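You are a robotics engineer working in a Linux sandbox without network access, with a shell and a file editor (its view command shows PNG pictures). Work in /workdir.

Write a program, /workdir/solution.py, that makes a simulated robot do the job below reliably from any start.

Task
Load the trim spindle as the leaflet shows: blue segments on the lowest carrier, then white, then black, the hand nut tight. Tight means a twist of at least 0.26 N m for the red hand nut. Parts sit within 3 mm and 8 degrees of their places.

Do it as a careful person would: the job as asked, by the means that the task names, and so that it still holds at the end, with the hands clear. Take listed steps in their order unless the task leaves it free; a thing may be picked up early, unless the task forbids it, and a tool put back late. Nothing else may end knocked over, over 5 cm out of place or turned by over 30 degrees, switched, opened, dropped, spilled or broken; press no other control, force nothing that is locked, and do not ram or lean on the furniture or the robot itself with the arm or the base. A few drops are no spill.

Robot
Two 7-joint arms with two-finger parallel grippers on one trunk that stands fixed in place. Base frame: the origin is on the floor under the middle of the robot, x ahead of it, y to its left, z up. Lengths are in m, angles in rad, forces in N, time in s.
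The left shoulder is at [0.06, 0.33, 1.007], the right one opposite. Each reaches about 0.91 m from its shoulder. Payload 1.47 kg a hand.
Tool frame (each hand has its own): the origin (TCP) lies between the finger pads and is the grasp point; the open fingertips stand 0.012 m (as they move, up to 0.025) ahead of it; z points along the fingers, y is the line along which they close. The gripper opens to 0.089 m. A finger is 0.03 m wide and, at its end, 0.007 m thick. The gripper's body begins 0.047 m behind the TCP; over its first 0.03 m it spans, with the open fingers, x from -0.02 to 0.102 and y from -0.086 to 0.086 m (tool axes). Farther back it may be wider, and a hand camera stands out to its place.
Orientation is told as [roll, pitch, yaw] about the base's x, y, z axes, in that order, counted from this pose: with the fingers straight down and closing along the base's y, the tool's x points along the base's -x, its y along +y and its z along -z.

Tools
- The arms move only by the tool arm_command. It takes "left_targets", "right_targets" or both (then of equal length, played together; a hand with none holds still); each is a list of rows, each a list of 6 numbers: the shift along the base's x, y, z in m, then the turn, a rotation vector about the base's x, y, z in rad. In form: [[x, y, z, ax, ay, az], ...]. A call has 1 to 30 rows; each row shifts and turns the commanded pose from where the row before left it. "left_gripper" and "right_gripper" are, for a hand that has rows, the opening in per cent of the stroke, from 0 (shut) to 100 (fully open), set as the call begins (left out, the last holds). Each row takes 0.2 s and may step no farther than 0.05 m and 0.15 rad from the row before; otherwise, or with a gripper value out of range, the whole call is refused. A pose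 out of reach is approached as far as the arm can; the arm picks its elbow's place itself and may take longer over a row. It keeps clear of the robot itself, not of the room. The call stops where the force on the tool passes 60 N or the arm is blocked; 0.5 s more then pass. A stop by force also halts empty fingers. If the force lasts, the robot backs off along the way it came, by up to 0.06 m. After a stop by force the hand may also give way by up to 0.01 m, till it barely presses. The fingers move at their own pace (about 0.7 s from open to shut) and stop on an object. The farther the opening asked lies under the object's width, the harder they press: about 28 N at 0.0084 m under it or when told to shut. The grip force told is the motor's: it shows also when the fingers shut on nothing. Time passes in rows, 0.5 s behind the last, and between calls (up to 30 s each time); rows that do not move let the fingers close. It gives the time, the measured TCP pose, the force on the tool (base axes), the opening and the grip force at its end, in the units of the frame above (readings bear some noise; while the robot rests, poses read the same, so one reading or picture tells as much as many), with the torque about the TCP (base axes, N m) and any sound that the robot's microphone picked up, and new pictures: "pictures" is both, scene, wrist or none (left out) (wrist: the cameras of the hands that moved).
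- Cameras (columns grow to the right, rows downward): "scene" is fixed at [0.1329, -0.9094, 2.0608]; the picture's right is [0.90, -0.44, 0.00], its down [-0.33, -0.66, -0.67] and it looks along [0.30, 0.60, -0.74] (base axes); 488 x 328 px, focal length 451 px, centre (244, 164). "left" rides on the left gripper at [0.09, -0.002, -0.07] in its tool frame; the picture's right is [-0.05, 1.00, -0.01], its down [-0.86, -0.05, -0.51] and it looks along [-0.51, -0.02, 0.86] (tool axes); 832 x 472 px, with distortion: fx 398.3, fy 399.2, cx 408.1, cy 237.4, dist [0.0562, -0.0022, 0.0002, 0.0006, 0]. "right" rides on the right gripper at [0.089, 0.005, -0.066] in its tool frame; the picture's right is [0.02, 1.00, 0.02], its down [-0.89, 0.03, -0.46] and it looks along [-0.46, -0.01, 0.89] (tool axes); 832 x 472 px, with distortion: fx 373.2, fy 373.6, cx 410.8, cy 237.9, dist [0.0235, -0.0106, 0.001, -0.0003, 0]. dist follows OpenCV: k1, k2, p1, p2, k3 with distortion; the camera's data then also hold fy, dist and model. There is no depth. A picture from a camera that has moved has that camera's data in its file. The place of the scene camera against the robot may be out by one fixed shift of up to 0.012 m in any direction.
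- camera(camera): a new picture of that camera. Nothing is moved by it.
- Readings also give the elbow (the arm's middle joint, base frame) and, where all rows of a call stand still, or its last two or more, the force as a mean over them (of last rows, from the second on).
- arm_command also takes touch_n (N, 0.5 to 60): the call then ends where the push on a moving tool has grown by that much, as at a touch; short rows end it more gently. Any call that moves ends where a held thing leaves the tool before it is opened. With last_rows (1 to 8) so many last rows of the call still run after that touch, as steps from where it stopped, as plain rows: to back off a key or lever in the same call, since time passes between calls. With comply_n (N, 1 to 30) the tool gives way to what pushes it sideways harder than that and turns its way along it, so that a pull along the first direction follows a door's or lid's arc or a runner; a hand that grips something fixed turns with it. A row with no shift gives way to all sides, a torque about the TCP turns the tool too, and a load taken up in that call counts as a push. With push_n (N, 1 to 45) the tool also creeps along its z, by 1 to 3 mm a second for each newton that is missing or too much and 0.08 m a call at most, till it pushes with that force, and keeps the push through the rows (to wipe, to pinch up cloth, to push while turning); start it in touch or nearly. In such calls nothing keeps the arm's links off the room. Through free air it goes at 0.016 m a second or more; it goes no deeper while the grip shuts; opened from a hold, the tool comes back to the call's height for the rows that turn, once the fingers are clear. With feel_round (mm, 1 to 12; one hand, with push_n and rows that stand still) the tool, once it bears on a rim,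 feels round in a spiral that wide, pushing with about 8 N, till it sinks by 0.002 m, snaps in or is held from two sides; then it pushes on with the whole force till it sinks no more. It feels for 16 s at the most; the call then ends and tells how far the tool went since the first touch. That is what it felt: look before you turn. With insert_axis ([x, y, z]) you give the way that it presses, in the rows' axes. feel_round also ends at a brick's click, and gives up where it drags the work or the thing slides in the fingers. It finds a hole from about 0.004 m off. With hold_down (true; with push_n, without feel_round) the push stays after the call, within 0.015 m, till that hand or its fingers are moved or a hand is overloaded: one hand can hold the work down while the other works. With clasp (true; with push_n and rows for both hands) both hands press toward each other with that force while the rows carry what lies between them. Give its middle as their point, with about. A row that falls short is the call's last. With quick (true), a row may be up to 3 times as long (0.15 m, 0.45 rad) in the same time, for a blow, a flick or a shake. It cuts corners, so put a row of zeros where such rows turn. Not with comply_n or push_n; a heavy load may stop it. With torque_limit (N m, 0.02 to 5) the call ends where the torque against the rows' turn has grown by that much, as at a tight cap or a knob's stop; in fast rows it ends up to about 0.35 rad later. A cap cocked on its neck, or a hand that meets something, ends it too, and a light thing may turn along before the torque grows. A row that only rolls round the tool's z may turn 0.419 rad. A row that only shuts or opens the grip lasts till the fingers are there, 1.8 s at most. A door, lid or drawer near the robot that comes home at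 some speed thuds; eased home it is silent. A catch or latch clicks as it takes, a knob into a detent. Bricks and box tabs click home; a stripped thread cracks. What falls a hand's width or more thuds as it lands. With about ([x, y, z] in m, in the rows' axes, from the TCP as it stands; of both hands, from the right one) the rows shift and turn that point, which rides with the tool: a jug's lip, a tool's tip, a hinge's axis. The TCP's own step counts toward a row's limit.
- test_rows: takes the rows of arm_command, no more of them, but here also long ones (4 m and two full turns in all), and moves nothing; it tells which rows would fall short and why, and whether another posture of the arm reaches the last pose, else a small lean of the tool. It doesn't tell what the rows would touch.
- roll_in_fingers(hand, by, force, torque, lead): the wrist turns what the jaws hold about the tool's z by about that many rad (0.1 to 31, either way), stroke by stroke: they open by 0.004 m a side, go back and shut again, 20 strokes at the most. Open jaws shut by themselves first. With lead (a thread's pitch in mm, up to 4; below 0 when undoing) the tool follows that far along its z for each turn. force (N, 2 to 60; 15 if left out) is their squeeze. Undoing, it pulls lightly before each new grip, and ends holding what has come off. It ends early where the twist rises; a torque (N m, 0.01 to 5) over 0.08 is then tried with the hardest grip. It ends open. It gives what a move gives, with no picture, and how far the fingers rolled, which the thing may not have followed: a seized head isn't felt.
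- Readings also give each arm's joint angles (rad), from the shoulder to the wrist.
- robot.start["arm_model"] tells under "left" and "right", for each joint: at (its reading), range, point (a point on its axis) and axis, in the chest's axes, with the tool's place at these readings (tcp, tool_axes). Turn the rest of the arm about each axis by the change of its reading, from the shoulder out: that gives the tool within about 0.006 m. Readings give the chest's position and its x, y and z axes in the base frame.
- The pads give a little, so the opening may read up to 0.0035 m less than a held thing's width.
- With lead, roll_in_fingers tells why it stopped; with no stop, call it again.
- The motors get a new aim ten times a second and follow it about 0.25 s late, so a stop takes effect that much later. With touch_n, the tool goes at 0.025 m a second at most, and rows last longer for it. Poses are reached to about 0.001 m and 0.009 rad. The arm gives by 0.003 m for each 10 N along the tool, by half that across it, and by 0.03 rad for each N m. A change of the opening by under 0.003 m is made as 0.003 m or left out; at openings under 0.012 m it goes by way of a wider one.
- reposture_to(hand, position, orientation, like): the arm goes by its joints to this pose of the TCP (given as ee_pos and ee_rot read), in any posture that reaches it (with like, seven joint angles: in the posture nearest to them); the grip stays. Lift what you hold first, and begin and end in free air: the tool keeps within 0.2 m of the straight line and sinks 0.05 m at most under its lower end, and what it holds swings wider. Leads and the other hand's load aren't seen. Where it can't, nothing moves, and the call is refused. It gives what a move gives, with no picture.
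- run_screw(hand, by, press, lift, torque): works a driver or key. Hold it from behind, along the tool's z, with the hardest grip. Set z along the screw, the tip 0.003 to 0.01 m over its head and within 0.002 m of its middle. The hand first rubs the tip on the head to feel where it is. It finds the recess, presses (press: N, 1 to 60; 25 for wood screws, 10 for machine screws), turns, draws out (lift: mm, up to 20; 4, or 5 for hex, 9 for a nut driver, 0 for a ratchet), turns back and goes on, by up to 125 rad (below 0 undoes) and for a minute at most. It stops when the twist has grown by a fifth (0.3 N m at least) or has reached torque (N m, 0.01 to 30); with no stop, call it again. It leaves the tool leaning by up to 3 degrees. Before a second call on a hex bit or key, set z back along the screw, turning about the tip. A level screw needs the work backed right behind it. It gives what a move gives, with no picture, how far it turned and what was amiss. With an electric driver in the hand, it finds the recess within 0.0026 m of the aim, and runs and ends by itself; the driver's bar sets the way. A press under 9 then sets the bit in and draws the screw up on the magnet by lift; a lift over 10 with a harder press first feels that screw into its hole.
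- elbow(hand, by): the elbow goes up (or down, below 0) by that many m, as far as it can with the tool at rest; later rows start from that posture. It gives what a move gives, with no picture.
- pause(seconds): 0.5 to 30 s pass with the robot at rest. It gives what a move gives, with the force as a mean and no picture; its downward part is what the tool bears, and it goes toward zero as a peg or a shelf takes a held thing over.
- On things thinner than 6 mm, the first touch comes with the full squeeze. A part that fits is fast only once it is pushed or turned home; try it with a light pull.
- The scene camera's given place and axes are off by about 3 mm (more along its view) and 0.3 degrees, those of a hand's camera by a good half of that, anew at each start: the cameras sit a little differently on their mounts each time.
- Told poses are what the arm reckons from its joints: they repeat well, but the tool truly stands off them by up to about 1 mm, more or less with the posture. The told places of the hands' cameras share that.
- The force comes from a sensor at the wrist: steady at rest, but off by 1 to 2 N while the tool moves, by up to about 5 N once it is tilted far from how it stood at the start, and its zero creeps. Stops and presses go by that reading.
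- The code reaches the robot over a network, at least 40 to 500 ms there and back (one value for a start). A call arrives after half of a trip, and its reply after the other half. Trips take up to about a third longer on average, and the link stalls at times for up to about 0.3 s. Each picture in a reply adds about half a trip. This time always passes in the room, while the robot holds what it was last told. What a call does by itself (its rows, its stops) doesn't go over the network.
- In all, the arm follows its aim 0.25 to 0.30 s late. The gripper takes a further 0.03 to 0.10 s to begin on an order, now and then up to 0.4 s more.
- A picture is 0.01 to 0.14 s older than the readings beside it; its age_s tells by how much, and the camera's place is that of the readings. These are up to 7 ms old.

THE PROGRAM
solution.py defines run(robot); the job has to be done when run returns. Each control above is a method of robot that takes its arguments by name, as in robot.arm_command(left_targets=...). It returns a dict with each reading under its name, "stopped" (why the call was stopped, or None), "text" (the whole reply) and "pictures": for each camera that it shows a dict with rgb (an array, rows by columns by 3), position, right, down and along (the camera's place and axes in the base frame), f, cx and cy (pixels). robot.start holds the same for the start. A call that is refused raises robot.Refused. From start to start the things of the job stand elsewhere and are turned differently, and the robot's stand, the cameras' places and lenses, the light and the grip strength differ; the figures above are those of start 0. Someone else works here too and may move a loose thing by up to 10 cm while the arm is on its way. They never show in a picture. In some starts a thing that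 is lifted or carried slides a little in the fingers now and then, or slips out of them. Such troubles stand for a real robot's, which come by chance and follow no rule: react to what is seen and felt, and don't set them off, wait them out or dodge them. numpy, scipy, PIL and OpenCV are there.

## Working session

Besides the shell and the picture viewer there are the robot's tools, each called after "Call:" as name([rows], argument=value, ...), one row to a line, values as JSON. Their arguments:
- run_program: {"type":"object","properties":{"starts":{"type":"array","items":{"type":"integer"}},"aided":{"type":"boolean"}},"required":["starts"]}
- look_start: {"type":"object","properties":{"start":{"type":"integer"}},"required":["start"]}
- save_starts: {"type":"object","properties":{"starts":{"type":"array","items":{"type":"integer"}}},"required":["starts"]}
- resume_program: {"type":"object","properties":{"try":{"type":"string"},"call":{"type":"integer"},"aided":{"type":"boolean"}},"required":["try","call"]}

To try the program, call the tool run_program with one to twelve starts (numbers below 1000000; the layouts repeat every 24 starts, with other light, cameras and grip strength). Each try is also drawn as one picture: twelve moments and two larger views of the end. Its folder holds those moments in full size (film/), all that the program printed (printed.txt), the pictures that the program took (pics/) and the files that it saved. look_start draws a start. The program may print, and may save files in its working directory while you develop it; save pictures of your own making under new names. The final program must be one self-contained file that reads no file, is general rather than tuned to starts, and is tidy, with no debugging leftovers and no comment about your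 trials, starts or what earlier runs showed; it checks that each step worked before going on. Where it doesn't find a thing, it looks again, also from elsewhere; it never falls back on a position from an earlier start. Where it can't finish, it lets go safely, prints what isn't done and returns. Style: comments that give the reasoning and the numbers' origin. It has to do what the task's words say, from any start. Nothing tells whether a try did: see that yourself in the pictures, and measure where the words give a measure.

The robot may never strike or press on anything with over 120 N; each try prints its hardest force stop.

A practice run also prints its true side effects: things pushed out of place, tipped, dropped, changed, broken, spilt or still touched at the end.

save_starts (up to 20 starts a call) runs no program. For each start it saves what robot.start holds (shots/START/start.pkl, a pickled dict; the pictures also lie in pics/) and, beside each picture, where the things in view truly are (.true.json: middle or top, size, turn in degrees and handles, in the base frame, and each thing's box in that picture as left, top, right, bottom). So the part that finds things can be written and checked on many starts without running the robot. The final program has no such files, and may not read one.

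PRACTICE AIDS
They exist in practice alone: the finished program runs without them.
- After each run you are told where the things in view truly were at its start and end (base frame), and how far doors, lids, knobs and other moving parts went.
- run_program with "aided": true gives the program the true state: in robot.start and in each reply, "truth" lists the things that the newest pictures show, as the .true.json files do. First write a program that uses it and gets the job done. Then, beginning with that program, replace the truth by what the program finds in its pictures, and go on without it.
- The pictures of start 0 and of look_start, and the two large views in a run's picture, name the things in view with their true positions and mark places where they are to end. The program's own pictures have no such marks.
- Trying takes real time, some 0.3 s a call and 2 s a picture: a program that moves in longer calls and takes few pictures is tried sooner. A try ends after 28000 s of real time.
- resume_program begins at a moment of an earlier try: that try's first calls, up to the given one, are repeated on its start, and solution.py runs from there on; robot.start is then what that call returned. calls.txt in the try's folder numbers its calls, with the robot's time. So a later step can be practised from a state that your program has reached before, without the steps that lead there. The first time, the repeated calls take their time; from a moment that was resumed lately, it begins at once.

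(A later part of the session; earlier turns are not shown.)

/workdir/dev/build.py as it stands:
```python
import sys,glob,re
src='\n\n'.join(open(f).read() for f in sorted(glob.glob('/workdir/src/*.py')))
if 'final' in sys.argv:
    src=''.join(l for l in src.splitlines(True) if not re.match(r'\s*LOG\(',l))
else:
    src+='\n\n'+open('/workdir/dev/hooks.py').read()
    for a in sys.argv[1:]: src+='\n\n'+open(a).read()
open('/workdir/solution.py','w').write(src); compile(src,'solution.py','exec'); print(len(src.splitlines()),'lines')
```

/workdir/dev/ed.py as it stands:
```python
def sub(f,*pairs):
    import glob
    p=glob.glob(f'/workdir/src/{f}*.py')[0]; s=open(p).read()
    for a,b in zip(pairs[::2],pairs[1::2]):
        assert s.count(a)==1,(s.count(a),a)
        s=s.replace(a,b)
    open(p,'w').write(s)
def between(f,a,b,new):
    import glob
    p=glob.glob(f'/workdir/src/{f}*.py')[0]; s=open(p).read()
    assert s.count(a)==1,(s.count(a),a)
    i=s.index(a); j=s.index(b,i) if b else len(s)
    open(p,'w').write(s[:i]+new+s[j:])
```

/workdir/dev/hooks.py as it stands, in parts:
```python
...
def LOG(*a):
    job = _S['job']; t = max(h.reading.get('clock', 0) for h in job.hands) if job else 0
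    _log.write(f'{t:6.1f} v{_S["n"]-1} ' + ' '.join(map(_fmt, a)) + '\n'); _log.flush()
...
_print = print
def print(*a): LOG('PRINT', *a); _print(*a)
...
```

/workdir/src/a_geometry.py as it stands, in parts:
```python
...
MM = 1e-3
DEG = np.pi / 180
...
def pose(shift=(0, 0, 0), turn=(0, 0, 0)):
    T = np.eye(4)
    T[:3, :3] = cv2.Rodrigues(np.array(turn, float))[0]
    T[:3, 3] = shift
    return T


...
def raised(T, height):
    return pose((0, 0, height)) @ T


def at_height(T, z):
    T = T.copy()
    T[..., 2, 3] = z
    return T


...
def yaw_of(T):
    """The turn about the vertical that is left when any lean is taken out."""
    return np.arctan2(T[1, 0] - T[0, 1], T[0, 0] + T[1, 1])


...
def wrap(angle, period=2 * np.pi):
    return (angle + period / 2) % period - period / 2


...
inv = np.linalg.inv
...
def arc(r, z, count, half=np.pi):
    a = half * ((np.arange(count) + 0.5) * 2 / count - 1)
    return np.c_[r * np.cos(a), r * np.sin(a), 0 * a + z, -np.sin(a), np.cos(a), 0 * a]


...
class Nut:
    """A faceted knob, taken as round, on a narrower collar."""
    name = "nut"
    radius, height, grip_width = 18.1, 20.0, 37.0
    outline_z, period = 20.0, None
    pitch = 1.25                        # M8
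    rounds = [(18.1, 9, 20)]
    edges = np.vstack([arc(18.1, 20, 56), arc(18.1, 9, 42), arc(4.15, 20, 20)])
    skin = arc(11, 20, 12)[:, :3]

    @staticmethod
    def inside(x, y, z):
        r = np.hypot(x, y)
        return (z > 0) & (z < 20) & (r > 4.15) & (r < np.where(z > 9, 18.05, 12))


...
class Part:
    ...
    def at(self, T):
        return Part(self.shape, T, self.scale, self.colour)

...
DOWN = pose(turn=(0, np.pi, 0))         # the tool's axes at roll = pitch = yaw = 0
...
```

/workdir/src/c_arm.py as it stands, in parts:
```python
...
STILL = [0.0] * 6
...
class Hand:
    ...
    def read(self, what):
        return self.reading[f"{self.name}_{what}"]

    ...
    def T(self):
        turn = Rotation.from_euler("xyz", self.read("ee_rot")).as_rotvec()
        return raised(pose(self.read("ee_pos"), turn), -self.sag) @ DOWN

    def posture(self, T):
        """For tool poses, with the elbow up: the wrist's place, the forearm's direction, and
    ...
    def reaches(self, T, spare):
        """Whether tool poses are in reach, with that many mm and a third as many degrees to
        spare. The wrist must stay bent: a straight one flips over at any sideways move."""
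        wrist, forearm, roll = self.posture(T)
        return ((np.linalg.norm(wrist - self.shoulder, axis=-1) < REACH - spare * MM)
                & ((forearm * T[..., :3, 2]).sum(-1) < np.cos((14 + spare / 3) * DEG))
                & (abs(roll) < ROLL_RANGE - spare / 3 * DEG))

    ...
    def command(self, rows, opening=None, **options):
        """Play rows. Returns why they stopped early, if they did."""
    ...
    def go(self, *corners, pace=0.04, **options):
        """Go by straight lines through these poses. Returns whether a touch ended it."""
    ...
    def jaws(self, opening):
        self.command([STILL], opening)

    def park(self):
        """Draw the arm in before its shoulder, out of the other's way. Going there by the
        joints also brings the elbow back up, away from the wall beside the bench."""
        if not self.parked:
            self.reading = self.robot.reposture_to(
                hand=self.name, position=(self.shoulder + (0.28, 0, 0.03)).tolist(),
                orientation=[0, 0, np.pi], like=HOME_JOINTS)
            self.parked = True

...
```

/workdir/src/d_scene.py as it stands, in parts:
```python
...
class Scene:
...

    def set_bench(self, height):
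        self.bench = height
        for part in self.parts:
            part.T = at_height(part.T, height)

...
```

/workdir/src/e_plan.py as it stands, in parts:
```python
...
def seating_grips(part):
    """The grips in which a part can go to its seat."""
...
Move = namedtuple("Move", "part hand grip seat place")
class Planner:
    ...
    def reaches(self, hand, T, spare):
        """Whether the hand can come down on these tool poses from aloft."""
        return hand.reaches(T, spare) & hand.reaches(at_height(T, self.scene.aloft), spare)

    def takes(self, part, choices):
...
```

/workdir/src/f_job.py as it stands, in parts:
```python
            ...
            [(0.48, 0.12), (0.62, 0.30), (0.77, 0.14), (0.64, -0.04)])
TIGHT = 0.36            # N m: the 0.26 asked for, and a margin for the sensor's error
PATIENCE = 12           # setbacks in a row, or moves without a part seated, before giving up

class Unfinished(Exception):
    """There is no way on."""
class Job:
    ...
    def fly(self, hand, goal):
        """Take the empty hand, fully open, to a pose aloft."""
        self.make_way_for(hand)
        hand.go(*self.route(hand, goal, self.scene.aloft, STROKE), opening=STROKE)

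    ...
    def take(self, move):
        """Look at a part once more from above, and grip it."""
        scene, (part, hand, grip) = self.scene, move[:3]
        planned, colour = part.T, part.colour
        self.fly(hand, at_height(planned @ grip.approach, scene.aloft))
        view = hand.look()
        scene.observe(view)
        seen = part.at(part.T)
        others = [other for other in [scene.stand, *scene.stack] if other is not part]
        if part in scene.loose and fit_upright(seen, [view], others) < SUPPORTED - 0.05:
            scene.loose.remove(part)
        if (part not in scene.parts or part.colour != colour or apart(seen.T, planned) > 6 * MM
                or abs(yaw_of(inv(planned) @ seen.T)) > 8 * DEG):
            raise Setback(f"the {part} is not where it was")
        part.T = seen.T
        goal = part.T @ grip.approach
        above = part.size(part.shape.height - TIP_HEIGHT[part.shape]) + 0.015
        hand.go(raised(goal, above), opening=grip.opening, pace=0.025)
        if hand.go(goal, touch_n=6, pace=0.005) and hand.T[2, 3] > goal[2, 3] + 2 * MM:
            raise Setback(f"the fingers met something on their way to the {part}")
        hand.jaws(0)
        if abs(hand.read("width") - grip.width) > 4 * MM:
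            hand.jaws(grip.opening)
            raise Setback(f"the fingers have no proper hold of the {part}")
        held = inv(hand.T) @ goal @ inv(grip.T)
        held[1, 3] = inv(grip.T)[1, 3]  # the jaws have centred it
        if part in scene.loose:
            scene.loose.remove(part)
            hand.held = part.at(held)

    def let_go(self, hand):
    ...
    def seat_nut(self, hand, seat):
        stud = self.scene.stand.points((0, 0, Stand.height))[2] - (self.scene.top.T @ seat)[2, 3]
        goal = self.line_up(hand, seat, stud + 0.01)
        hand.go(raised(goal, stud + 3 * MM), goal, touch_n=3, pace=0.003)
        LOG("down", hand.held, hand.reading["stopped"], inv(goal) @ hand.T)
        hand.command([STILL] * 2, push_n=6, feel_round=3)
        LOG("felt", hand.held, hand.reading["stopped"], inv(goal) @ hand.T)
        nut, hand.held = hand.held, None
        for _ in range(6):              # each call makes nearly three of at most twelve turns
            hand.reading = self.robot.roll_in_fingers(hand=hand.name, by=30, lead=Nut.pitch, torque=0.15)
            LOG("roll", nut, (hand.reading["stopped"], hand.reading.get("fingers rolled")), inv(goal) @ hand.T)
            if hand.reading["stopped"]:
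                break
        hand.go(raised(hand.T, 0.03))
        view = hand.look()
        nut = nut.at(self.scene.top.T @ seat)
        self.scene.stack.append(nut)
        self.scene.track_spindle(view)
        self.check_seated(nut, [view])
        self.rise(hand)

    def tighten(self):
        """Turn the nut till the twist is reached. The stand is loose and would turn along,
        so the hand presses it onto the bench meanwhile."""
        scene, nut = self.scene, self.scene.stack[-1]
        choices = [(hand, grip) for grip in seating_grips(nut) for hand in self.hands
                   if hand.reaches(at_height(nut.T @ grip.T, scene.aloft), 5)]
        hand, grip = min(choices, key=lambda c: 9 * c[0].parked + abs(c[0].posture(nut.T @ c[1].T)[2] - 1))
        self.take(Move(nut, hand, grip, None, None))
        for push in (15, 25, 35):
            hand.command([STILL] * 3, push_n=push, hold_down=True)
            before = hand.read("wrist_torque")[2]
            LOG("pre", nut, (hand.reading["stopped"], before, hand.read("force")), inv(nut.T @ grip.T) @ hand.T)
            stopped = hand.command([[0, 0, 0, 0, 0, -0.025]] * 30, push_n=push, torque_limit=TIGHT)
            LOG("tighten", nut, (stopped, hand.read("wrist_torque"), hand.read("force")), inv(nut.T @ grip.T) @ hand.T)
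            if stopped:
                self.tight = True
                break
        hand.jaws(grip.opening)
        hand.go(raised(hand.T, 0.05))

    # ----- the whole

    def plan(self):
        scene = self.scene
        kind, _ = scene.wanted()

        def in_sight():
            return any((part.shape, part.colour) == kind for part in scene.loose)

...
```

```bash
cd /workdir && cat > dev/x_nut.py <<'E'
def _run(robot):
    h = Hand(robot, 'left')
    h.go(raised(h.T, -2.5*MM))
    print('zero', h.read('wrist_torque'))
    h.jaws(0)
    h.command([STILL] * 3, push_n=20, hold_down=True)
    y0 = yaw_of(h.T @ DOWN)
    for k in range(14):
        h.command([[0,0,0,0,0,-0.02]] * 2 + [STILL], push_n=20, hold_down=True)
        ts = [h.read('wrist_torque')[2]]
        for _ in range(3):
            h.reading = robot.pause(seconds=0.5); ts.append(h.read('wrist_torque')[2])
        _print(k, round(wrap(yaw_of(h.T @ DOWN) - y0)/DEG,1), ts, h.read('force'), h.read('ee_pos')[2], h.read('width'))
    h.jaws(0.055); h.go(raised(h.T, 0.05))
E
cd dev && python build.py x_nut.py
```

```text
1792 lines
```

Call:
resume_program(try="014_start3", call=380, aided=true)

```text
start 3: the program ran to its end; ended at 999 s after 61 calls; force stops 0; side effects: none; picture: runs/016_start3/film.png
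truly, at the start (base frame, m): spindle stand middle [0.733, 0.073, 0.795], turned -107.0 degrees; trim carrier middle [0.607, 0.204, 0.748], turned -100.0 degrees; blue trim segment middle [0.721, -0.312, 0.739], turned -84.0 degrees; blue trim segment middle [0.537, -0.296, 0.739], turned -78.0 degrees; blue trim segment middle [0.613, -0.301, 0.739], turned -53.0 degrees; blue trim segment middle [0.788, -0.314, 0.739], turned 117.0 degrees; trim carrier middle [0.766, 0.216, 0.748], turned -92.0 degrees; white trim segment middle [0.646, -0.048, 0.739], turned -97.0 degrees; white trim segment middle [0.558, -0.037, 0.739], turned 66.0 degrees; white trim segment middle [0.693, -0.163, 0.739], turned -62.0 degrees; white trim segment middle [0.589, -0.163, 0.739], turned 33.0 degrees; trim carrier middle [0.736, 0.373, 0.748], turned -102.0 degrees; black trim segment middle [0.531, -0.144, 0.739], turned -72.0 degrees; black trim segment middle [0.692, -0.098, 0.739], turned -67.0 degrees; black trim segment middle [0.769, -0.195, 0.739], turned -69.0 degrees; black trim segment middle [0.744, -0.091, 0.739], turned 58.0 degrees
truly, at the end (base frame, m): spindle stand middle [0.602, 0.074, 0.795], turned -82.0 degrees; trim carrier middle [0.602, 0.074, 0.764], turned -82.0 degrees; trim carrier middle [0.602, 0.074, 0.828], turned -82.0 degrees; white trim segment middle [0.608, 0.03, 0.79], turned -173.0 degrees; trim carrier middle [0.602, 0.073, 0.796], turned -82.0 degrees; black trim segment middle [0.646, 0.079, 0.822], turned -82.0 degrees; black trim segment middle [0.609, 0.03, 0.822], turned -172.0 degrees; black trim segment middle [0.596, 0.117, 0.822], turned 8.0 degrees; black trim segment middle [0.559, 0.068, 0.822], turned 98.0 degrees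; red hand nut middle [0.602, 0.074, 0.854], turned -139.0 degrees; leaflet middle [0.942, 0.055, 0.872], turned -94.0 degrees; runner block middle [0.599, -0.372, 0.743], turned -142.0 degrees; end stop middle [0.629, -0.435, 0.744], turned -75.0 degrees
zero [0.01, 0.05, 0.0]
0 -2.1 [0.34, 0.21, 0.17, 0.15] [-8.1, 4.2, 18.7] 0.8754 0.0374
1 -4.1 [0.29, 0.22, 0.2, 0.21] [-7.4, 3.9, 19.4] 0.8753 0.0374
2 -6.3 [0.34, 0.24, 0.17, 0.15] [-7.2, 3.7, 19.5] 0.8748 0.0374
3 -8.8 [0.19, 0.13, 0.16, 0.11] [-4.3, 3.0, 18.6] 0.8742 0.0374
4 -11.3 [0.19, 0.15, 0.16, 0.11] [-4.5, 3.7, 18.8] 0.8734 0.0371
5 -13.3 [0.22, 0.14, 0.1, 0.08] [-3.9, 3.4, 18.6] 0.873 0.0371
6 -15.6 [0.34, 0.3, 0.16, 0.07] [-3.5, 2.5, 19.4] 0.8729 0.0367
7 -17.6 [0.34, 0.28, 0.25, 0.17] [-3.6, 2.2, 19.6] 0.8728 0.0367
8 -20.1 [0.5, 0.33, 0.28, 0.28] [-3.6, 2.9, 19.3] 0.8727 0.0367
9 -22.3 [0.41, 0.32, 0.28, 0.21] [-3.5, 3.2, 19.3] 0.8726 0.0367
10 -24.7 [0.52, 0.35, 0.32, 0.31] [-5.0, 2.6, 21.0] 0.8725 0.0364
11 -26.9 [0.57, 0.5, 0.42, 0.3] [-4.3, 2.0, 19.3] 0.8724 0.0364
12 -29.0 [0.64, 0.42, 0.34, 0.26] [-3.2, 2.1, 19.3] 0.8723 0.0364
13 -31.7 [0.58, 0.48, 0.4, 0.31] [-4.0, 2.3, 19.9] 0.8722 0.0364
```

```bash
cd /workdir && cat > dev/x_nut.py <<'E'
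def _run(robot):
    h = Hand(robot, 'left')
    h.go(raised(h.T, -2.5*MM))
    def tr(r):
        r = robot.camera(camera='left')
        _print([(t['name'], t.get('turn')) if 'turn' in t else t for t in r['truth'] if 'nut' in str(t) or 'stand' in str(t)])
    tr(0)
    for tq in (0.2, 0.26, 0.35, 0.45):
        h.reading = r = robot.roll_in_fingers(hand='left', by=0.5, lead=1.25, torque=tq)
        _print(tq, r['stopped'], r['fingers rolled'], r['clock']); tr(r)
    h.jaws(0.055); h.go(raised(h.T, 0.05))
E
cd dev && python build.py x_nut.py
```

```text
1789 lines
```

Call:
resume_program(try="014_start3", call=380, aided=true)

```text
start 3: the program ran to its end; ended at 981 s after 12 calls; force stops 0; side effects: none; picture: runs/017_start3/film.png
truly, at the start (base frame, m): spindle stand middle [0.733, 0.073, 0.795], turned -107.0 degrees; trim carrier middle [0.607, 0.204, 0.748], turned -100.0 degrees; blue trim segment middle [0.721, -0.312, 0.739], turned -84.0 degrees; blue trim segment middle [0.537, -0.296, 0.739], turned -78.0 degrees; blue trim segment middle [0.613, -0.301, 0.739], turned -53.0 degrees; blue trim segment middle [0.788, -0.314, 0.739], turned 117.0 degrees; trim carrier middle [0.766, 0.216, 0.748], turned -92.0 degrees; white trim segment middle [0.646, -0.048, 0.739], turned -97.0 degrees; white trim segment middle [0.558, -0.037, 0.739], turned 66.0 degrees; white trim segment middle [0.693, -0.163, 0.739], turned -62.0 degrees; white trim segment middle [0.589, -0.163, 0.739], turned 33.0 degrees; trim carrier middle [0.736, 0.373, 0.748], turned -102.0 degrees; black trim segment middle [0.531, -0.144, 0.739], turned -72.0 degrees; black trim segment middle [0.692, -0.098, 0.739], turned -67.0 degrees; black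 trim segment middle [0.769, -0.195, 0.739], turned -69.0 degrees; black trim segment middle [0.744, -0.091, 0.739], turned 58.0 degrees
truly, at the end (base frame, m): spindle stand middle [0.601, 0.074, 0.795], turned -83.0 degrees; trim carrier middle [0.601, 0.074, 0.764], turned -83.0 degrees; trim carrier middle [0.601, 0.074, 0.828], turned -83.0 degrees; white trim segment middle [0.606, 0.03, 0.79], turned -174.0 degrees; trim carrier middle [0.601, 0.074, 0.796], turned -83.0 degrees; black trim segment middle [0.645, 0.079, 0.822], turned -83.0 degrees; black trim segment middle [0.607, 0.03, 0.822], turned -173.0 degrees; black trim segment middle [0.596, 0.117, 0.822], turned 7.0 degrees; black trim segment middle [0.558, 0.069, 0.822], turned 97.0 degrees; red hand nut middle [0.601, 0.074, 0.854], turned -142.0 degrees; leaflet middle [0.942, 0.055, 0.872], turned -94.0 degrees; runner block middle [0.599, -0.372, 0.743], turned -142.0 degrees; end stop middle [0.629, -0.435, 0.744], turned -75.0 degrees
[{'name': 'spindle stand', 'centre': [0.601, 0.074, 0.795], 'size': [0.12, 0.12, 0.126], 'yaw': -81.0, 'tilt': 0, 'foot_top_z': [0.732, 0.858]}, {'name': 'red hand nut', 'centre': [0.601, 0.074, 0.854], 'size': [0.038, 0.038, 0.02], 'yaw': -123.0, 'tilt': 0, 'foot_top_z': [0.844, 0.864]}]
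0.2 the twist at the wrist rose to the torque asked for 0.0 942.4
[{'name': 'spindle stand', 'centre': [0.601, 0.074, 0.795], 'size': [0.12, 0.12, 0.126], 'yaw': -81.0, 'tilt': 0, 'foot_top_z': [0.732, 0.858]}, {'name': 'red hand nut', 'centre': [0.601, 0.074, 0.854], 'size': [0.038, 0.038, 0.02], 'yaw': -125.0, 'tilt': 0, 'foot_top_z': [0.844, 0.864]}]
0.26 the twist at the wrist rose to the torque asked for 0.017 954.5
[{'name': 'spindle stand', 'centre': [0.601, 0.074, 0.795], 'size': [0.12, 0.12, 0.126], 'yaw': -81.0, 'tilt': 0, 'foot_top_z': [0.732, 0.858]}, {'name': 'red hand nut', 'centre': [0.601, 0.074, 0.854], 'size': [0.038, 0.038, 0.02], 'yaw': -128.0, 'tilt': 0, 'foot_top_z': [0.844, 0.864]}]
0.35 the twist at the wrist rose to the torque asked for 0.017 966.5
[{'name': 'spindle stand', 'centre': [0.601, 0.074, 0.795], 'size': [0.12, 0.12, 0.126], 'yaw': -81.0, 'tilt': 0, 'foot_top_z': [0.732, 0.858]}, {'name': 'red hand nut', 'centre': [0.601, 0.074, 0.854], 'size': [0.038, 0.038, 0.02], 'yaw': -131.0, 'tilt': 0, 'foot_top_z': [0.844, 0.864]}]
0.45 the twist at the wrist rose to the torque asked for 0.017 978.5
[{'name': 'spindle stand', 'centre': [0.601, 0.074, 0.795], 'size': [0.12, 0.12, 0.126], 'yaw': -83.0, 'tilt': 0, 'foot_top_z': [0.732, 0.858]}, {'name': 'red hand nut', 'centre': [0.601, 0.074, 0.854], 'size': [0.038, 0.038, 0.02], 'yaw': -142.0, 'tilt': 0, 'foot_top_z': [0.844, 0.864]}]
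```

```bash
cd /workdir/dev && cat > /tmp/e1.py <<'E'
from ed import *
between('f', '    def tighten(self):', '    # ----- the whole', '''    def tighten(self):
        scene, nut = self.scene, self.scene.stack[-1]
        choices = [(hand, grip) for grip in seating_grips(nut) for hand in self.hands
                   if hand.reaches(at_height(nut.T @ grip.T, scene.aloft), 5)]
        if not choices:
            raise Unfinished("the nut is out of reach")
        hand, grip = min(choices, key=lambda c: 9 * c[0].parked + abs(c[0].posture(nut.T @ c[1].T)[2] - 1))
        self.take(Move(nut, hand, grip, None, None))
        # The twist grows by 0.02 N m a degree, so 0.4 rad is ample from snug to tight.
        self.tight = hand.roll(0.4, TIGHT)
        LOG("tighten", hand.reading["stopped"], hand.reading.get("fingers rolled"))
        if not self.tight:              # the stand has turned along: press it onto the bench
            hand.jaws(0)
            twists = [0]
            while not self.tight and len(twists) < 20:
                hand.command([[0, 0, 0, 0, 0, -0.02]] * 2 + [STILL], push_n=20, hold_down=True)
                twists.append(hand.read("wrist_torque")[2])
                self.tight = min(twists[-2:]) > TIGHT + 0.1     # pressing adds some drag
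            LOG("pressed", twists)
            hand.jaws(grip.opening)
        hand.go(raised(hand.T, 0.05))

''')
sub('f', '''            hand.reading = self.robot.roll_in_fingers(hand=hand.name, by=30, lead=Nut.pitch, torque=0.15)
            LOG("roll", nut, (hand.reading["stopped"], hand.reading.get("fingers rolled")), inv(goal) @ hand.T)
            if hand.reading["stopped"]:
                break
''', '''            snug = hand.roll(30, SNUG)
            LOG("roll", nut, (hand.reading["stopped"], hand.reading.get("fingers rolled")), inv(goal) @ hand.T)
            if snug:
                break
''',
'''TIGHT = 0.36            # N m: the 0.26 asked for, and a margin for the sensor's error
''', '''SNUG = 0.15             # N m: well under the twist that turns the loose stand along
TIGHT = 0.38            # N m: the 0.26 asked for, and the 0.1 by which the sensor jitters
''',
'''        self.fly(hand, at_height(planned @ grip.approach, scene.aloft))
''', '''        self.fly(hand, scene.overlooking(planned @ grip.approach))
''',
'''        hand.go(raised(goal, above), opening=grip.opening, pace=0.025)
        if hand.go(goal''', '''        lifting = part in scene.loose
        if lifting:                     # should the grip fail, it has to be looked for anew
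            scene.loose.remove(part)
        hand.go(at_height(goal, scene.aloft), raised(goal, above), opening=grip.opening, pace=0.025)
        if hand.go(goal''',
'''        if part in scene.loose:
            scene.loose.remove(part)
            hand.held = part.at(held)
''', '''        hand.held = part.at(held) if lifting else None
''')
sub('c', '''    def park(self):''', '''    def roll(self, angle, twist):
        """Screw the nut on between the fingers. Returns whether it took that twist."""
        self.reading = self.robot.roll_in_fingers(hand=self.name, by=angle, lead=Nut.pitch,
                                                  torque=twist)
        return "rose to the torque" in (self.reading["stopped"] or "")

    def park(self):''')
sub('d', '''    def set_bench(self, height):''', '''    def overlooking(self, T):
        """The pose aloft from which the camera sees what the tool is to grip at T."""
        return at_height(T @ pose((0, 0, -0.08)), self.aloft)

    def set_bench(self, height):''')
sub('e', '''        return hand.reaches(T, spare) & hand.reaches(at_height(T, self.scene.aloft), spare)
''', '''        way = np.array([self.scene.overlooking(T), at_height(T, self.scene.aloft), T])
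        return hand.reaches(way, spare).all(0)
''')
sub('a', "radius, height, grip_width = 18.1, 20.0, 37.0", "radius, height, grip_width = 18.4, 20.0, 37.0",
"rounds = [(18.1, 9, 20)]", "rounds = [(18.4, 9, 20)]",
"arc(18.1, 20, 56), arc(18.1, 9, 42)", "arc(18.4, 20, 56), arc(18.4, 9, 42)", "18.05, 12", "18.35, 12")
E
python /tmp/e1.py 2>&1 || PYTHONPATH=. python /tmp/e1.py; python build.py
```

```text
Traceback (most recent call last):
  File "/tmp/e1.py", line 1, in <module>
    from ed import *
ModuleNotFoundError: No module named 'ed'
1791 lines
```

Call:
run_program(starts=[1,2,6,8,9,10], aided=true)

```text
start 1: the program ran to its end; ended at 1009 s after 408 calls; force stops 0; side effects: none; picture: runs/018_start1/film.png
truly, at the start (base frame, m): spindle stand middle [0.682, 0.172, 0.81], turned -87.0 degrees; trim carrier middle [0.573, 0.345, 0.762], turned -85.0 degrees; blue trim segment middle [0.629, -0.183, 0.752], turned 87.0 degrees; blue trim segment middle [0.617, 0.021, 0.752], turned -90.0 degrees; blue trim segment middle [0.541, -0.151, 0.752], turned -78.0 degrees; blue trim segment middle [0.692, -0.181, 0.752], turned -60.0 degrees; trim carrier middle [0.729, 0.323, 0.762], turned -90.0 degrees; white trim segment middle [0.809, -0.107, 0.752], turned 118.0 degrees; white trim segment middle [0.787, 0.035, 0.752], turned 93.0 degrees; white trim segment middle [0.68, 0.059, 0.752], turned 103.0 degrees; white trim segment middle [0.651, -0.066, 0.752], turned -33.0 degrees; trim carrier middle [0.625, 0.53, 0.762], turned -120.0 degrees; black trim segment middle [0.711, -0.034, 0.752], turned 94.0 degrees; black trim segment middle [0.562, 0.039, 0.752], turned 114.0 degrees; black trim segment middle [0.746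, 0.002, 0.752], turned 93.0 degrees; black trim segment middle [0.562, -0.062, 0.752], turned 98.0 degrees
truly, at the end (base frame, m): spindle stand middle [0.633, 0.201, 0.81], turned -80.0 degrees; trim carrier middle [0.633, 0.201, 0.778], turned -80.0 degrees; trim carrier middle [0.633, 0.2, 0.811], turned -80.0 degrees; white trim segment middle [0.589, 0.192, 0.805], turned 100.0 degrees; white trim segment middle [0.641, 0.156, 0.805], turned -170.0 degrees; trim carrier middle [0.633, 0.2, 0.843], turned -170.0 degrees; black trim segment middle [0.625, 0.244, 0.838], turned 11.0 degrees; black trim segment middle [0.589, 0.192, 0.838], turned 101.0 degrees; black trim segment middle [0.677, 0.208, 0.838], turned -80.0 degrees; black trim segment middle [0.641, 0.156, 0.838], turned -170.0 degrees; red hand nut middle [0.633, 0.201, 0.87], turned 129.0 degrees; runner block middle [0.656, -0.285, 0.756], turned -52.0 degrees
Setback: the fingers have no proper hold of the blue segment.
The spindle is loaded and its nut is tight.

start 2: the program ran to its end; ended at 962 s after 386 calls; force stops 0; side effects: none; picture: runs/018_start2/film.png
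truly, at the start (base frame, m): spindle stand middle [0.707, 0.227, 0.797], turned -47.0 degrees; trim carrier middle [0.546, 0.346, 0.748], turned -85.0 degrees; blue trim segment middle [0.545, -0.089, 0.739], turned 96.0 degrees; blue trim segment middle [0.581, 0.061, 0.739], turned -78.0 degrees; blue trim segment middle [0.705, -0.024, 0.739], turned -87.0 degrees; blue trim segment middle [0.717, 0.103, 0.739], turned -71.0 degrees; trim carrier middle [0.704, 0.378, 0.748], turned -70.0 degrees; white trim segment middle [0.531, 0.021, 0.739], turned -70.0 degrees; white trim segment middle [0.774, 0.053, 0.739], turned 124.0 degrees; white trim segment middle [0.679, 0.06, 0.739], turned -88.0 degrees; white trim segment middle [0.521, 0.107, 0.739], turned -95.0 degrees; trim carrier middle [0.634, 0.585, 0.748], turned -51.0 degrees; black trim segment middle [0.796, -0.064, 0.739], turned 125.0 degrees; black trim segment middle [0.678, -0.109, 0.739], turned -85.0 degrees; black trim segment middle [0.641, -0.044, 0.739], turned 88.0 degrees; black trim segment middle [0.616, 0.095, 0.739], turned -52.0 degrees
truly, at the end (base frame, m): spindle stand middle [0.65, 0.241, 0.797], turned -47.0 degrees; trim carrier middle [0.649, 0.241, 0.765], turned -136.0 degrees; blue trim segment middle [0.617, 0.208, 0.759], turned 135.0 degrees; blue trim segment middle [0.681, 0.208, 0.759], turned -135.0 degrees; trim carrier middle [0.65, 0.241, 0.798], turned -47.0 degrees; white trim segment middle [0.617, 0.209, 0.792], turned 134.0 degrees; white trim segment middle [0.682, 0.208, 0.792], turned -136.0 degrees; trim carrier middle [0.65, 0.241, 0.831], turned -46.0 degrees; black trim segment middle [0.682, 0.208, 0.825], turned -136.0 degrees; black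 trim segment middle [0.618, 0.274, 0.825], turned 44.0 degrees; black trim segment middle [0.617, 0.21, 0.825], turned 134.0 degrees; black trim segment middle [0.683, 0.273, 0.825], turned -46.0 degrees; red hand nut middle [0.65, 0.241, 0.858], turned -114.0 degrees
Setback: the black segment slipped out of the fingers.
The spindle is loaded and its nut is tight.

start 6: the program ran to its end; ended at 1030 s after 383 calls; force stops 0; side effects: none; picture: runs/018_start6/film.png
truly, at the start (base frame, m): spindle stand middle [0.666, 0.053, 0.795], turned -100.0 degrees; trim carrier middle [0.608, 0.221, 0.747], turned -104.0 degrees; blue trim segment middle [0.743, -0.086, 0.737], turned 79.0 degrees; blue trim segment middle [0.541, 0.022, 0.737], turned -84.0 degrees; blue trim segment middle [0.65, -0.3, 0.737], turned 113.0 degrees; blue trim segment middle [0.528, -0.082, 0.737], turned -111.0 degrees; trim carrier middle [0.752, 0.207, 0.747], turned -108.0 degrees; white trim segment middle [0.698, -0.086, 0.737], turned -107.0 degrees; white trim segment middle [0.569, -0.161, 0.737], turned -78.0 degrees; white trim segment middle [0.642, -0.194, 0.737], turned 90.0 degrees; white trim segment middle [0.77, -0.189, 0.737], turned -86.0 degrees; trim carrier middle [0.73, 0.395, 0.747], turned -123.0 degrees; black trim segment middle [0.621, -0.082, 0.737], turned 64.0 degrees; black trim segment middle [0.582, -0.302, 0.737], turned -72.0 degrees; black trim segment middle [0.574, -0.085, 0.737], turned -121.0 degrees; black trim segment middle [0.738, -0.302, 0.737], turned -67.0 degrees
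truly, at the end (base frame, m): spindle stand middle [0.589, 0.021, 0.795], turned -124.0 degrees; trim carrier middle [0.589, 0.021, 0.763], turned -122.0 degrees; blue trim segment middle [0.565, -0.017, 0.757], turned 149.0 degrees; trim carrier middle [0.589, 0.022, 0.828], turned -124.0 degrees; white trim segment middle [0.626, -0.004, 0.79], turned -124.0 degrees; white trim segment middle [0.564, -0.015, 0.79], turned 145.0 degrees; trim carrier middle [0.589, 0.022, 0.796], turned -124.0 degrees; black trim segment middle [0.552, 0.047, 0.823], turned 56.0 degrees; black trim segment middle [0.626, -0.003, 0.823], turned -124.0 degrees; black trim segment middle [0.564, -0.015, 0.823], turned 146.0 degrees; black trim segment middle [0.614, 0.059, 0.823], turned -34.0 degrees; red hand nut middle [0.589, 0.021, 0.855], turned -59.0 degrees; runner block middle [0.537, -0.408, 0.742], turned -84.0 degrees; end stop middle [0.605, -0.409, 0.741], turned -130.0 degrees
Setback: the fingers have no proper hold of the white segment.
The spindle is loaded and its nut is tight.

start 8: the program ran to its end; ended at 1187 s after 458 calls; force stops 0; side effects: none; picture: runs/018_start8/film.png
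truly, at the start (base frame, m): spindle stand middle [0.728, 0.13, 0.808], turned -74.0 degrees; trim carrier middle [0.592, 0.279, 0.758], turned -81.0 degrees; blue trim segment middle [0.705, -0.211, 0.748], turned 80.0 degrees; blue trim segment middle [0.538, 0.117, 0.748], turned -146.0 degrees; blue trim segment middle [0.677, 0.022, 0.748], turned -63.0 degrees; blue trim segment middle [0.77, 0.009, 0.748], turned -89.0 degrees; trim carrier middle [0.726, 0.35, 0.758], turned -75.0 degrees; white trim segment middle [0.601, -0.201, 0.748], turned -100.0 degrees; white trim segment middle [0.558, -0.082, 0.748], turned -100.0 degrees; white trim segment middle [0.653, -0.238, 0.748], turned -69.0 degrees; white trim segment middle [0.786, -0.09, 0.748], turned -91.0 degrees; trim carrier middle [0.642, 0.506, 0.758], turned -80.0 degrees; black trim segment middle [0.607, 0.01, 0.748], turned 68.0 degrees; black trim segment middle [0.708, -0.06, 0.748], turned -89.0 degrees; black trim segment middle [0.624, 0.134, 0.748], turned 61.0 degrees; black trim segment middle [0.801, -0.187, 0.748], turned -126.0 degrees
truly, at the end (base frame, m): spindle stand middle [0.615, 0.138, 0.808], turned -64.0 degrees; trim carrier middle [0.615, 0.138, 0.775], turned -66.0 degrees; blue trim segment middle [0.571, 0.118, 0.769], turned 114.0 degrees; blue trim segment middle [0.634, 0.094, 0.769], turned -156.0 degrees; trim carrier middle [0.615, 0.138, 0.809], turned -64.0 degrees; white trim segment middle [0.636, 0.095, 0.803], turned -154.0 degrees; white trim segment middle [0.572, 0.117, 0.803], turned 116.0 degrees; trim carrier middle [0.615, 0.138, 0.843], turned -154.0 degrees; black trim segment middle [0.572, 0.116, 0.837], turned 117.0 degrees; black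 trim segment middle [0.657, 0.159, 0.837], turned -64.0 degrees; black trim segment middle [0.636, 0.095, 0.837], turned -154.0 degrees; black trim segment middle [0.594, 0.18, 0.837], turned 26.0 degrees; red hand nut middle [0.615, 0.138, 0.871], turned -56.0 degrees; runner block middle [0.585, -0.306, 0.751], turned -116.0 degrees
Setback: the stand has been moved.
Setback: the carrier slipped out of the fingers.
The spindle is loaded and its nut is tight.

start 9: the program ran to its end; ended at 1058 s after 414 calls; force stops 0; side effects: none; picture: runs/018_start9/film.png
truly, at the start (base frame, m): spindle stand middle [0.683, 0.178, 0.813], turned -56.0 degrees; trim carrier middle [0.537, 0.339, 0.766], turned -95.0 degrees; blue trim segment middle [0.623, -0.172, 0.756], turned 114.0 degrees; blue trim segment middle [0.706, -0.053, 0.756], turned -67.0 degrees; blue trim segment middle [0.783, -0.026, 0.756], turned 75.0 degrees; blue trim segment middle [0.729, 0.071, 0.756], turned -87.0 degrees; trim carrier middle [0.711, 0.342, 0.766], turned -86.0 degrees; white trim segment middle [0.519, 0.13, 0.756], turned 87.0 degrees; white trim segment middle [0.693, 0.046, 0.756], turned -73.0 degrees; white trim segment middle [0.578, 0.085, 0.756], turned -79.0 degrees; white trim segment middle [0.744, -0.11, 0.756], turned -94.0 degrees; trim carrier middle [0.734, 0.543, 0.766], turned -105.0 degrees; black trim segment middle [0.548, -0.058, 0.756], turned -61.0 degrees; black trim segment middle [0.599, -0.024, 0.756], turned -93.0 degrees; black trim segment middle [0.651, -0.045, 0.756], turned 113.0 degrees; black trim segment middle [0.836, -0.122, 0.756], turned -103.0 degrees
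truly, at the end (base frame, m): spindle stand middle [0.633, 0.195, 0.813], turned -56.0 degrees; trim carrier middle [0.633, 0.195, 0.782], turned -144.0 degrees; blue trim segment middle [0.597, 0.168, 0.776], turned 126.0 degrees; blue trim segment middle [0.659, 0.158, 0.776], turned -145.0 degrees; trim carrier middle [0.633, 0.194, 0.814], turned -56.0 degrees; white trim segment middle [0.595, 0.17, 0.809], turned 123.0 degrees; white trim segment middle [0.657, 0.157, 0.809], turned -147.0 degrees; trim carrier middle [0.633, 0.194, 0.847], turned -146.0 degrees; black trim segment middle [0.67, 0.219, 0.841], turned -56.0 degrees; black trim segment middle [0.659, 0.157, 0.841], turned -146.0 degrees; black trim segment middle [0.596, 0.169, 0.841], turned 124.0 degrees; black trim segment middle [0.608, 0.231, 0.841], turned 35.0 degrees; red hand nut middle [0.633, 0.195, 0.873], turned 166.0 degrees; runner block middle [0.608, -0.261, 0.761], turned -124.0 degrees; end stop middle [0.685, -0.304, 0.76], turned -74.0 degrees
The spindle is loaded and its nut is tight.

start 10: the program ran to its end; ended at 1049 s after 423 calls; force stops 0; side effects: none; picture: runs/018_start10/film.png
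truly, at the start (base frame, m): spindle stand middle [0.714, 0.076, 0.804], turned -120.0 degrees; trim carrier middle [0.576, 0.248, 0.755], turned -101.0 degrees; blue trim segment middle [0.658, -0.12, 0.745], turned 103.0 degrees; blue trim segment middle [0.5, -0.137, 0.745], turned 89.0 degrees; blue trim segment middle [0.529, -0.284, 0.745], turned 105.0 degrees; blue trim segment middle [0.528, 0.036, 0.745], turned -82.0 degrees; trim carrier middle [0.739, 0.243, 0.755], turned -85.0 degrees; white trim segment middle [0.608, -0.064, 0.745], turned 71.0 degrees; white trim segment middle [0.597, -0.168, 0.745], turned -72.0 degrees; white trim segment middle [0.778, -0.061, 0.745], turned 95.0 degrees; white trim segment middle [0.742, -0.146, 0.745], turned -137.0 degrees; trim carrier middle [0.702, 0.432, 0.755], turned -130.0 degrees; black trim segment middle [0.708, -0.04, 0.745], turned 94.0 degrees; black trim segment middle [0.595, -0.254, 0.745], turned -85.0 degrees; black trim segment middle [0.684, -0.246, 0.745], turned -71.0 degrees; black trim segment middle [0.811, -0.196, 0.745], turned -74.0 degrees
truly, at the end (base frame, m): spindle stand middle [0.595, 0.116, 0.804], turned -178.0 degrees; trim carrier middle [0.595, 0.117, 0.771], turned -176.0 degrees; trim carrier middle [0.594, 0.116, 0.805], turned -178.0 degrees; trim carrier middle [0.595, 0.116, 0.839], turned -178.0 degrees; black trim segment middle [0.548, 0.115, 0.833], turned 91.0 degrees; black trim segment middle [0.596, 0.07, 0.833], turned -178.0 degrees; black trim segment middle [0.593, 0.162, 0.833], turned 2.0 degrees; black trim segment middle [0.642, 0.117, 0.833], turned -88.0 degrees; red hand nut middle [0.595, 0.116, 0.866], turned -179.0 degrees; runner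 block middle [0.594, -0.365, 0.748], turned -51.0 degrees; end stop middle [0.663, -0.399, 0.749], turned -125.0 degrees; cavity insert middle [0.649, -0.466, 0.748], turned -5.0 degrees
Setback: the left arm stopped in row 2 (left hand): the held thing left the tool; the commanded pose is now the measured one.
The spindle is loaded and its nut is tight.
```

```bash
cd /workdir; for s in 2 8 10; do echo == $s; grep -B3 -A3 "Setback" runs/018_start$s/log.txt | cut -c1-170; done; grep -h "tighten\|pressed\|seated nut" runs/018_start*/log.txt; grep -B4 -A2 "left the tool" runs/018_start10/calls_log.txt | cut -c1-260
```

```text
== 2
 624.5 v77 MOVE black segment at [0.678, -0.11] 5 right lean 0 w 13 tw 0 -> [0.632, -0.078] 95
 643.5 v79 held black segment [0.6  0.63] [-0.  -1.1  1.1]mm [-1.7  0.5 -2.2]deg
 648.6 v79 MOVE black segment at [0.632, -0.078] 95 left lean -9 w 65 tw 0 SEAT
 666.4 v80 PRINT Setback: the black segment slipped out of the fingers.
 678.5 v83 MOVE black segment at [0.631, -0.11] 121 left lean -9 w 65 tw 0 SEAT
 700.0 v85 held black segment [0.6  0.57] [-0.5  0.3 -0. ]mm [ 0.  -0.3  0.3]deg
 700.0 v85 track 0.6018 [-0.4  1.4 -0.8]mm [0.  0.  0.2]deg
== 8
 159.6 v17 MOVE stand at [0.728, 0.13] 17 left lean -20 w 13 tw 0 -> [0.608, 0.138] 17
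 185.2 v18 short [-1.3 -0.5 -5.4]mm [ 0.2 -0.2 -0.1]deg
 190.6 v19 track 0.5223 [13.1 -0.6 -0. ]mm [0. 0. 0.]deg
 190.6 v19 PRINT Setback: the stand has been moved.
 195.6 v20 MOVE stand at [0.619, 0.143] 14 left lean 0 w 13 tw 0 -> [0.616, 0.138] 27
 223.8 v22 track 0.5145 [0.9 0.3 0.3]mm [0. 0. 0.]deg
 228.6 v23 track 0.4481 [ 0.3 -0.2  0.1]mm [0. 0. 0.]deg
--
 429.5 v44 seated blue segment 0.5148 [-0.6 -0.4  1.1]mm [ 1.9  1.  -1.5]deg
 429.5 v44 seated blue segment 0.486 [ 0.1 -0.7  0.8]mm [ 0.6 -0.4 -0.3]deg
 429.5 v44 MOVE carrier at [0.725, 0.349] 15 left lean 0 w 32 tw 0 SEAT
 442.5 v45 PRINT Setback: the carrier slipped out of the fingers.
 454.0 v47 track 0.599 [ 0.2  0.1 -0.2]mm [0.  0.  0.1]deg
 458.7 v48 track 0.5909 [-0.6 -0.1  0.2]mm [ 0.   0.  -0.2]deg
 458.7 v48 post 1.183 [np.float64(-1.9)]
== 10
 955.9 v89 seated nut 0.5758 [-0.6 -0.3  0.9]mm [-0.3  0.4 -0. ]deg
 975.0 v90 tighten None 0.401
1002.1 v90 pressed [0, 0.27, 0.45, 0.46, 0.3, 0.26, 0.18, 0.21, 0.09, 0.1, -0.02, 0.03, -0.03, -0.1, -0.02, 0.24, 0.4, 0.54, 0.17, 0.14]
1005.7 v90 PRINT Setback: the left arm stopped in row 2 (left hand): the held thing left the tool; the commanded pose is now the measured one.
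1045.5 v95 tighten the twist at the wrist rose to the torque asked for 0.209
1046.6 v95 PRINT The spindle is loaded and its nut is tight.
 979.0 v96 seated nut 0.6648 [ 0.7 -0.3  0.6]mm [-0.   0.2 -0. ]deg
 996.4 v97 tighten None 0.401
1004.5 v97 pressed [0, 0.43, 0.46, 0.48, 0.51, 0.53]
 955.9 v89 seated nut 0.5758 [-0.6 -0.3  0.9]mm [-0.3  0.4 -0. ]deg
 975.0 v90 tighten None 0.401
1002.1 v90 pressed [0, 0.27, 0.45, 0.46, 0.3, 0.26, 0.18, 0.21, 0.09, 0.1, -0.02, 0.03, -0.03, -0.1, -0.02, 0.24, 0.4, 0.54, 0.17, 0.14]
1045.5 v95 tighten the twist at the wrist rose to the torque asked for 0.209
 934.1 v93 seated nut 0.6357 [-0.8 -0.2  0.6]mm [-0.5 -0.1  0. ]deg
 958.2 v94 tighten the twist at the wrist rose to the torque asked for 0.017
1001.6 v93 seated nut 0.6683 [ 0.7 -0.5  0.6]mm [-0.1  0.3  0. ]deg
1026.2 v94 tighten the twist at the wrist rose to the torque asked for 0
1158.9 v104 seated nut 0.5061 [-0.1 -0.7  0.5]mm [0.1 0.1 0. ]deg
1183.9 v105 tighten the twist at the wrist rose to the torque asked for 0.017
1031.7 v96 seated nut 0.662 [ 0.5 -0.   0.8]mm [-0.1 -0.   0. ]deg
1054.6 v97 tighten the twist at the wrist rose to the torque asked for 0.017
402 999.4 arm {'push_n': 20, 'hold_down': True, 'left_targets': '3x[0.0, 0.0, 0.0, 0.0, 0.0, -2.3]'} -> [597.3 116.2 862.6] [ -0.4   1.2 153.9] F[-0.3, -0.7, 19.0] T[0.18, 0.12, 0.54] w0.0388 g26.0  TEXT clock: 999.4 | left_ee_pos: [0.5973, 0.1162, 0.8626] | l
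403 1000.8 arm {'push_n': 20, 'hold_down': True, 'left_targets': '3x[0.0, 0.0, 0.0, 0.0, 0.0, -2.3]'} -> [597.5 116.2 859.9] [ -0.4   1.1 151. ] F[1.0, -0.1, 16.9] T[0.16, 0.13, 0.17] w0.0396 g27.8  TEXT clock: 1000.8 | left_ee_pos: [0.5975, 0.1162, 0.8599] | 
404 1002.1 arm {'push_n': 20, 'hold_down': True, 'left_targets': '3x[0.0, 0.0, 0.0, 0.0, 0.0, -2.3]'} -> [597.1 116.2 854.2] [ -0.2   0.8 148.7] F[-0.9, -0.2, 16.4] T[0.11, 0.1, 0.14] w0.0412 g26.2  TEXT clock: 1002.1 | left_ee_pos: [0.5971, 0.1162, 0.8542] | 
405 1004.6 arm {'left_gripper': 59.45650680102386, 'left_targets': '1x[0.0, 0.0, 0.0, 0.0, 0.0, 0.0]'} -> [596.  115.7 850.2] [ -0.2   0.8 148.5] F[-0.4, -0.4, 12.5] T[0.21, 0.12, -0.03] w0.0524 g2.5 
406 1005.7 arm {'left_targets': '2x[0.0, 0.0, 50.0, 0.0, 0.0, 0.0]'} -> [592.7 117.4 890.3] [  0.    0.1 148.5] F[0.7, -1.4, 0.4] T[0.22, 0.1, -0.01] w0.0532 g0.0 stopped in row 2 (left hand): the held thing left the tool; the commanded pose is now the measure
407 1006.6 arm {'left_targets': '1x[0.0, 0.0, 20.1, 0.0, 0.0, -0.0]'} -> [592.7 117.5 909.5] [  0.    0.1 148.5] F[0.2, -1.2, 0.1] T[0.18, 0.03, -0.01] w0.0532 g0.0 
408 1009.0 arm {'left_targets': '8x[-35.7, 202.6, 113.2, -8.0, -29.9, 30.1]'} -> [ 556.8  319.5 1023.1] [  0.   29.8 180. ] F[0.0, -1.1, 0.4] T[0.15, 0.05, 0.07] w0.0532 g0.0 
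```

```bash
cd /workdir && grep -h -B1 "left the tool" runs/01[0-8]_start*/calls_log.txt | sed 's/TEXT.*sound/ sound/' | cut -c1-330
```

```text
405 1004.6 arm {'left_gripper': 59.45650680102386, 'left_targets': '1x[0.0, 0.0, 0.0, 0.0, 0.0, 0.0]'} -> [596.  115.7 850.2] [ -0.2   0.8 148.5] F[-0.4, -0.4, 12.5] T[0.21, 0.12, -0.03] w0.0524 g2.5 
406 1005.7 arm {'left_targets': '2x[0.0, 0.0, 50.0, 0.0, 0.0, 0.0]'} -> [592.7 117.4 890.3] [  0.    0.1 148.5] F[0.7, -1.4, 0.4] T[0.22, 0.1, -0.01] w0.0532 g0.0 stopped in row 2 (left hand): the held thing left the tool; the commanded pose is now the measured one
--
327 664.1 arm {'left_gripper': 0.0, 'left_targets': '1x[0.0, 0.0, 0.0, 0.0, 0.0, 0.0]'} -> [631.5 -68.3 757.2] [ -0.2  -8.9 -84.9] F[-0.3, -0.4, 0.1] T[0.04, -0.06, 0.01] w0.0653 g28.0 
328 666.4 arm {'left_targets': '24x[-17.7, 348.3, 107.4, 0.1, -0.2, 38.3]'} -> [631.2 -68.7 909.2] [  0.   -8.9 -85. ] F[-0.3, -0.7, 0.4] T[0.1, -0.05, 0.0] w0.0296 g3.2 stopped in row 8 (left hand): the held thing left the tool; the commanded pose is now the measured one TEXT clock: 666.4 | left_ee_pos: [0.6312, -0.0687, 0.9092
--
191 440.8 arm {'left_gripper': 0.0, 'left_targets': '1x[0.0, 0.0, 0.0, 0.0, 0.0, 0.0]'} -> [725.4 350.  781. ] [  0.1   0.3 134.5] F[-0.6, 0.7, 0.7] T[0.01, -0.1, 0.01] w0.0308 g27.9 
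192 442.5 arm {'left_targets': '18x[-110.1, -211.9, 145.0, 0.0, -0.0, 10.8]'} -> [725.8 349.9 884.2] [  0.1   0.4 134.5] F[-0.6, 0.6, 0.3] T[-0.08, -0.09, -0.01] w0.0 g20.4 stopped in row 4 (left hand): the held thing left the tool; the commanded pose is now the measured one
```

```bash
cd /workdir && grep "MOVE stand" runs/018_start10/log.txt runs/018_start1/log.txt; grep -n " rol " runs/018_start10/calls_log.txt | cut -c1-200; cat > dev/x_nut.py <<'E'
def _run(robot):
    h = Hand(robot, 'left')
    h.go(raised(h.T, -2.5*MM))
    def tr():
        r = robot.camera(camera='left')
        d = {t['name']: t['yaw'] for t in r['truth']}
        return d['red hand nut'] - d['spindle stand'], d['spindle stand']
    _print(tr())
    h.jaws(0)
    y0 = yaw_of(h.T @ DOWN)
    for s in [1]*9 + [-1]*20:
        h.command([[0,0,0,0,0,s*0.025]] * 2)
        _print(round(wrap(yaw_of(h.T @ DOWN) - y0)/DEG,1), h.read('wrist_torque')[2], h.read('width'), tr())
    h.jaws(0.055); h.go(raised(h.T, 0.05))
E
cd dev && python build.py x_nut.py
```

```text
runs/018_start10/log.txt: 124.0 v15 MOVE stand at [0.714, 0.075] -30 left lean -20 w 13 tw 0 -> [0.592, 0.106] -55
runs/018_start1/log.txt:  96.4 v13 MOVE stand at [0.684, 0.174] 2 left lean 0 w 12 tw 0 -> [0.632, 0.202] 27
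286:375 884.2 rol {'by': 30, 'lead': 1.25, 'torque': 0.15} -> [593.5 116.7 890. ] [ -0.2  -0.2 -28.2] F[0.3, -1.1, 0.3] T[0.17, 0.02, -0.02] w0.058 g0.1  TEXT clock: 884.2 | left_ee_pos: [0.5935, 0.11
287:376 954.9 rol {'by': 30, 'lead': 1.25, 'torque': 0.15} -> [592.7 117.2 887.4] [ 0.4  0.3 81.3] F[0.6, -1.3, 0.5] T[0.21, 0.08, -0.01] w0.058 g0.2 the twist at the wrist rose to the torque asked fo
293:384 975.0 rol {'by': 0.4, 'lead': 1.25, 'torque': 0.38} -> [592.5 117.2 887.9] [  -0.2    0.1 -168.2] F[0.6, -1.1, 0.4] T[0.17, 0.07, -0.01] w0.0601 g0.1  TEXT clock: 975.0 | left_ee_pos: [0.5925,
325:421 1045.5 rol {'by': 0.4, 'lead': 1.25, 'torque': 0.38} -> [591.8 116.2 886.8] [   0.9    0.5 -163.9] F[0.1, -1.0, 0.5] T[0.17, 0.02, -0.02] w0.058 g0.1 the twist at the wrist rose to the torque 
1807 lines
```

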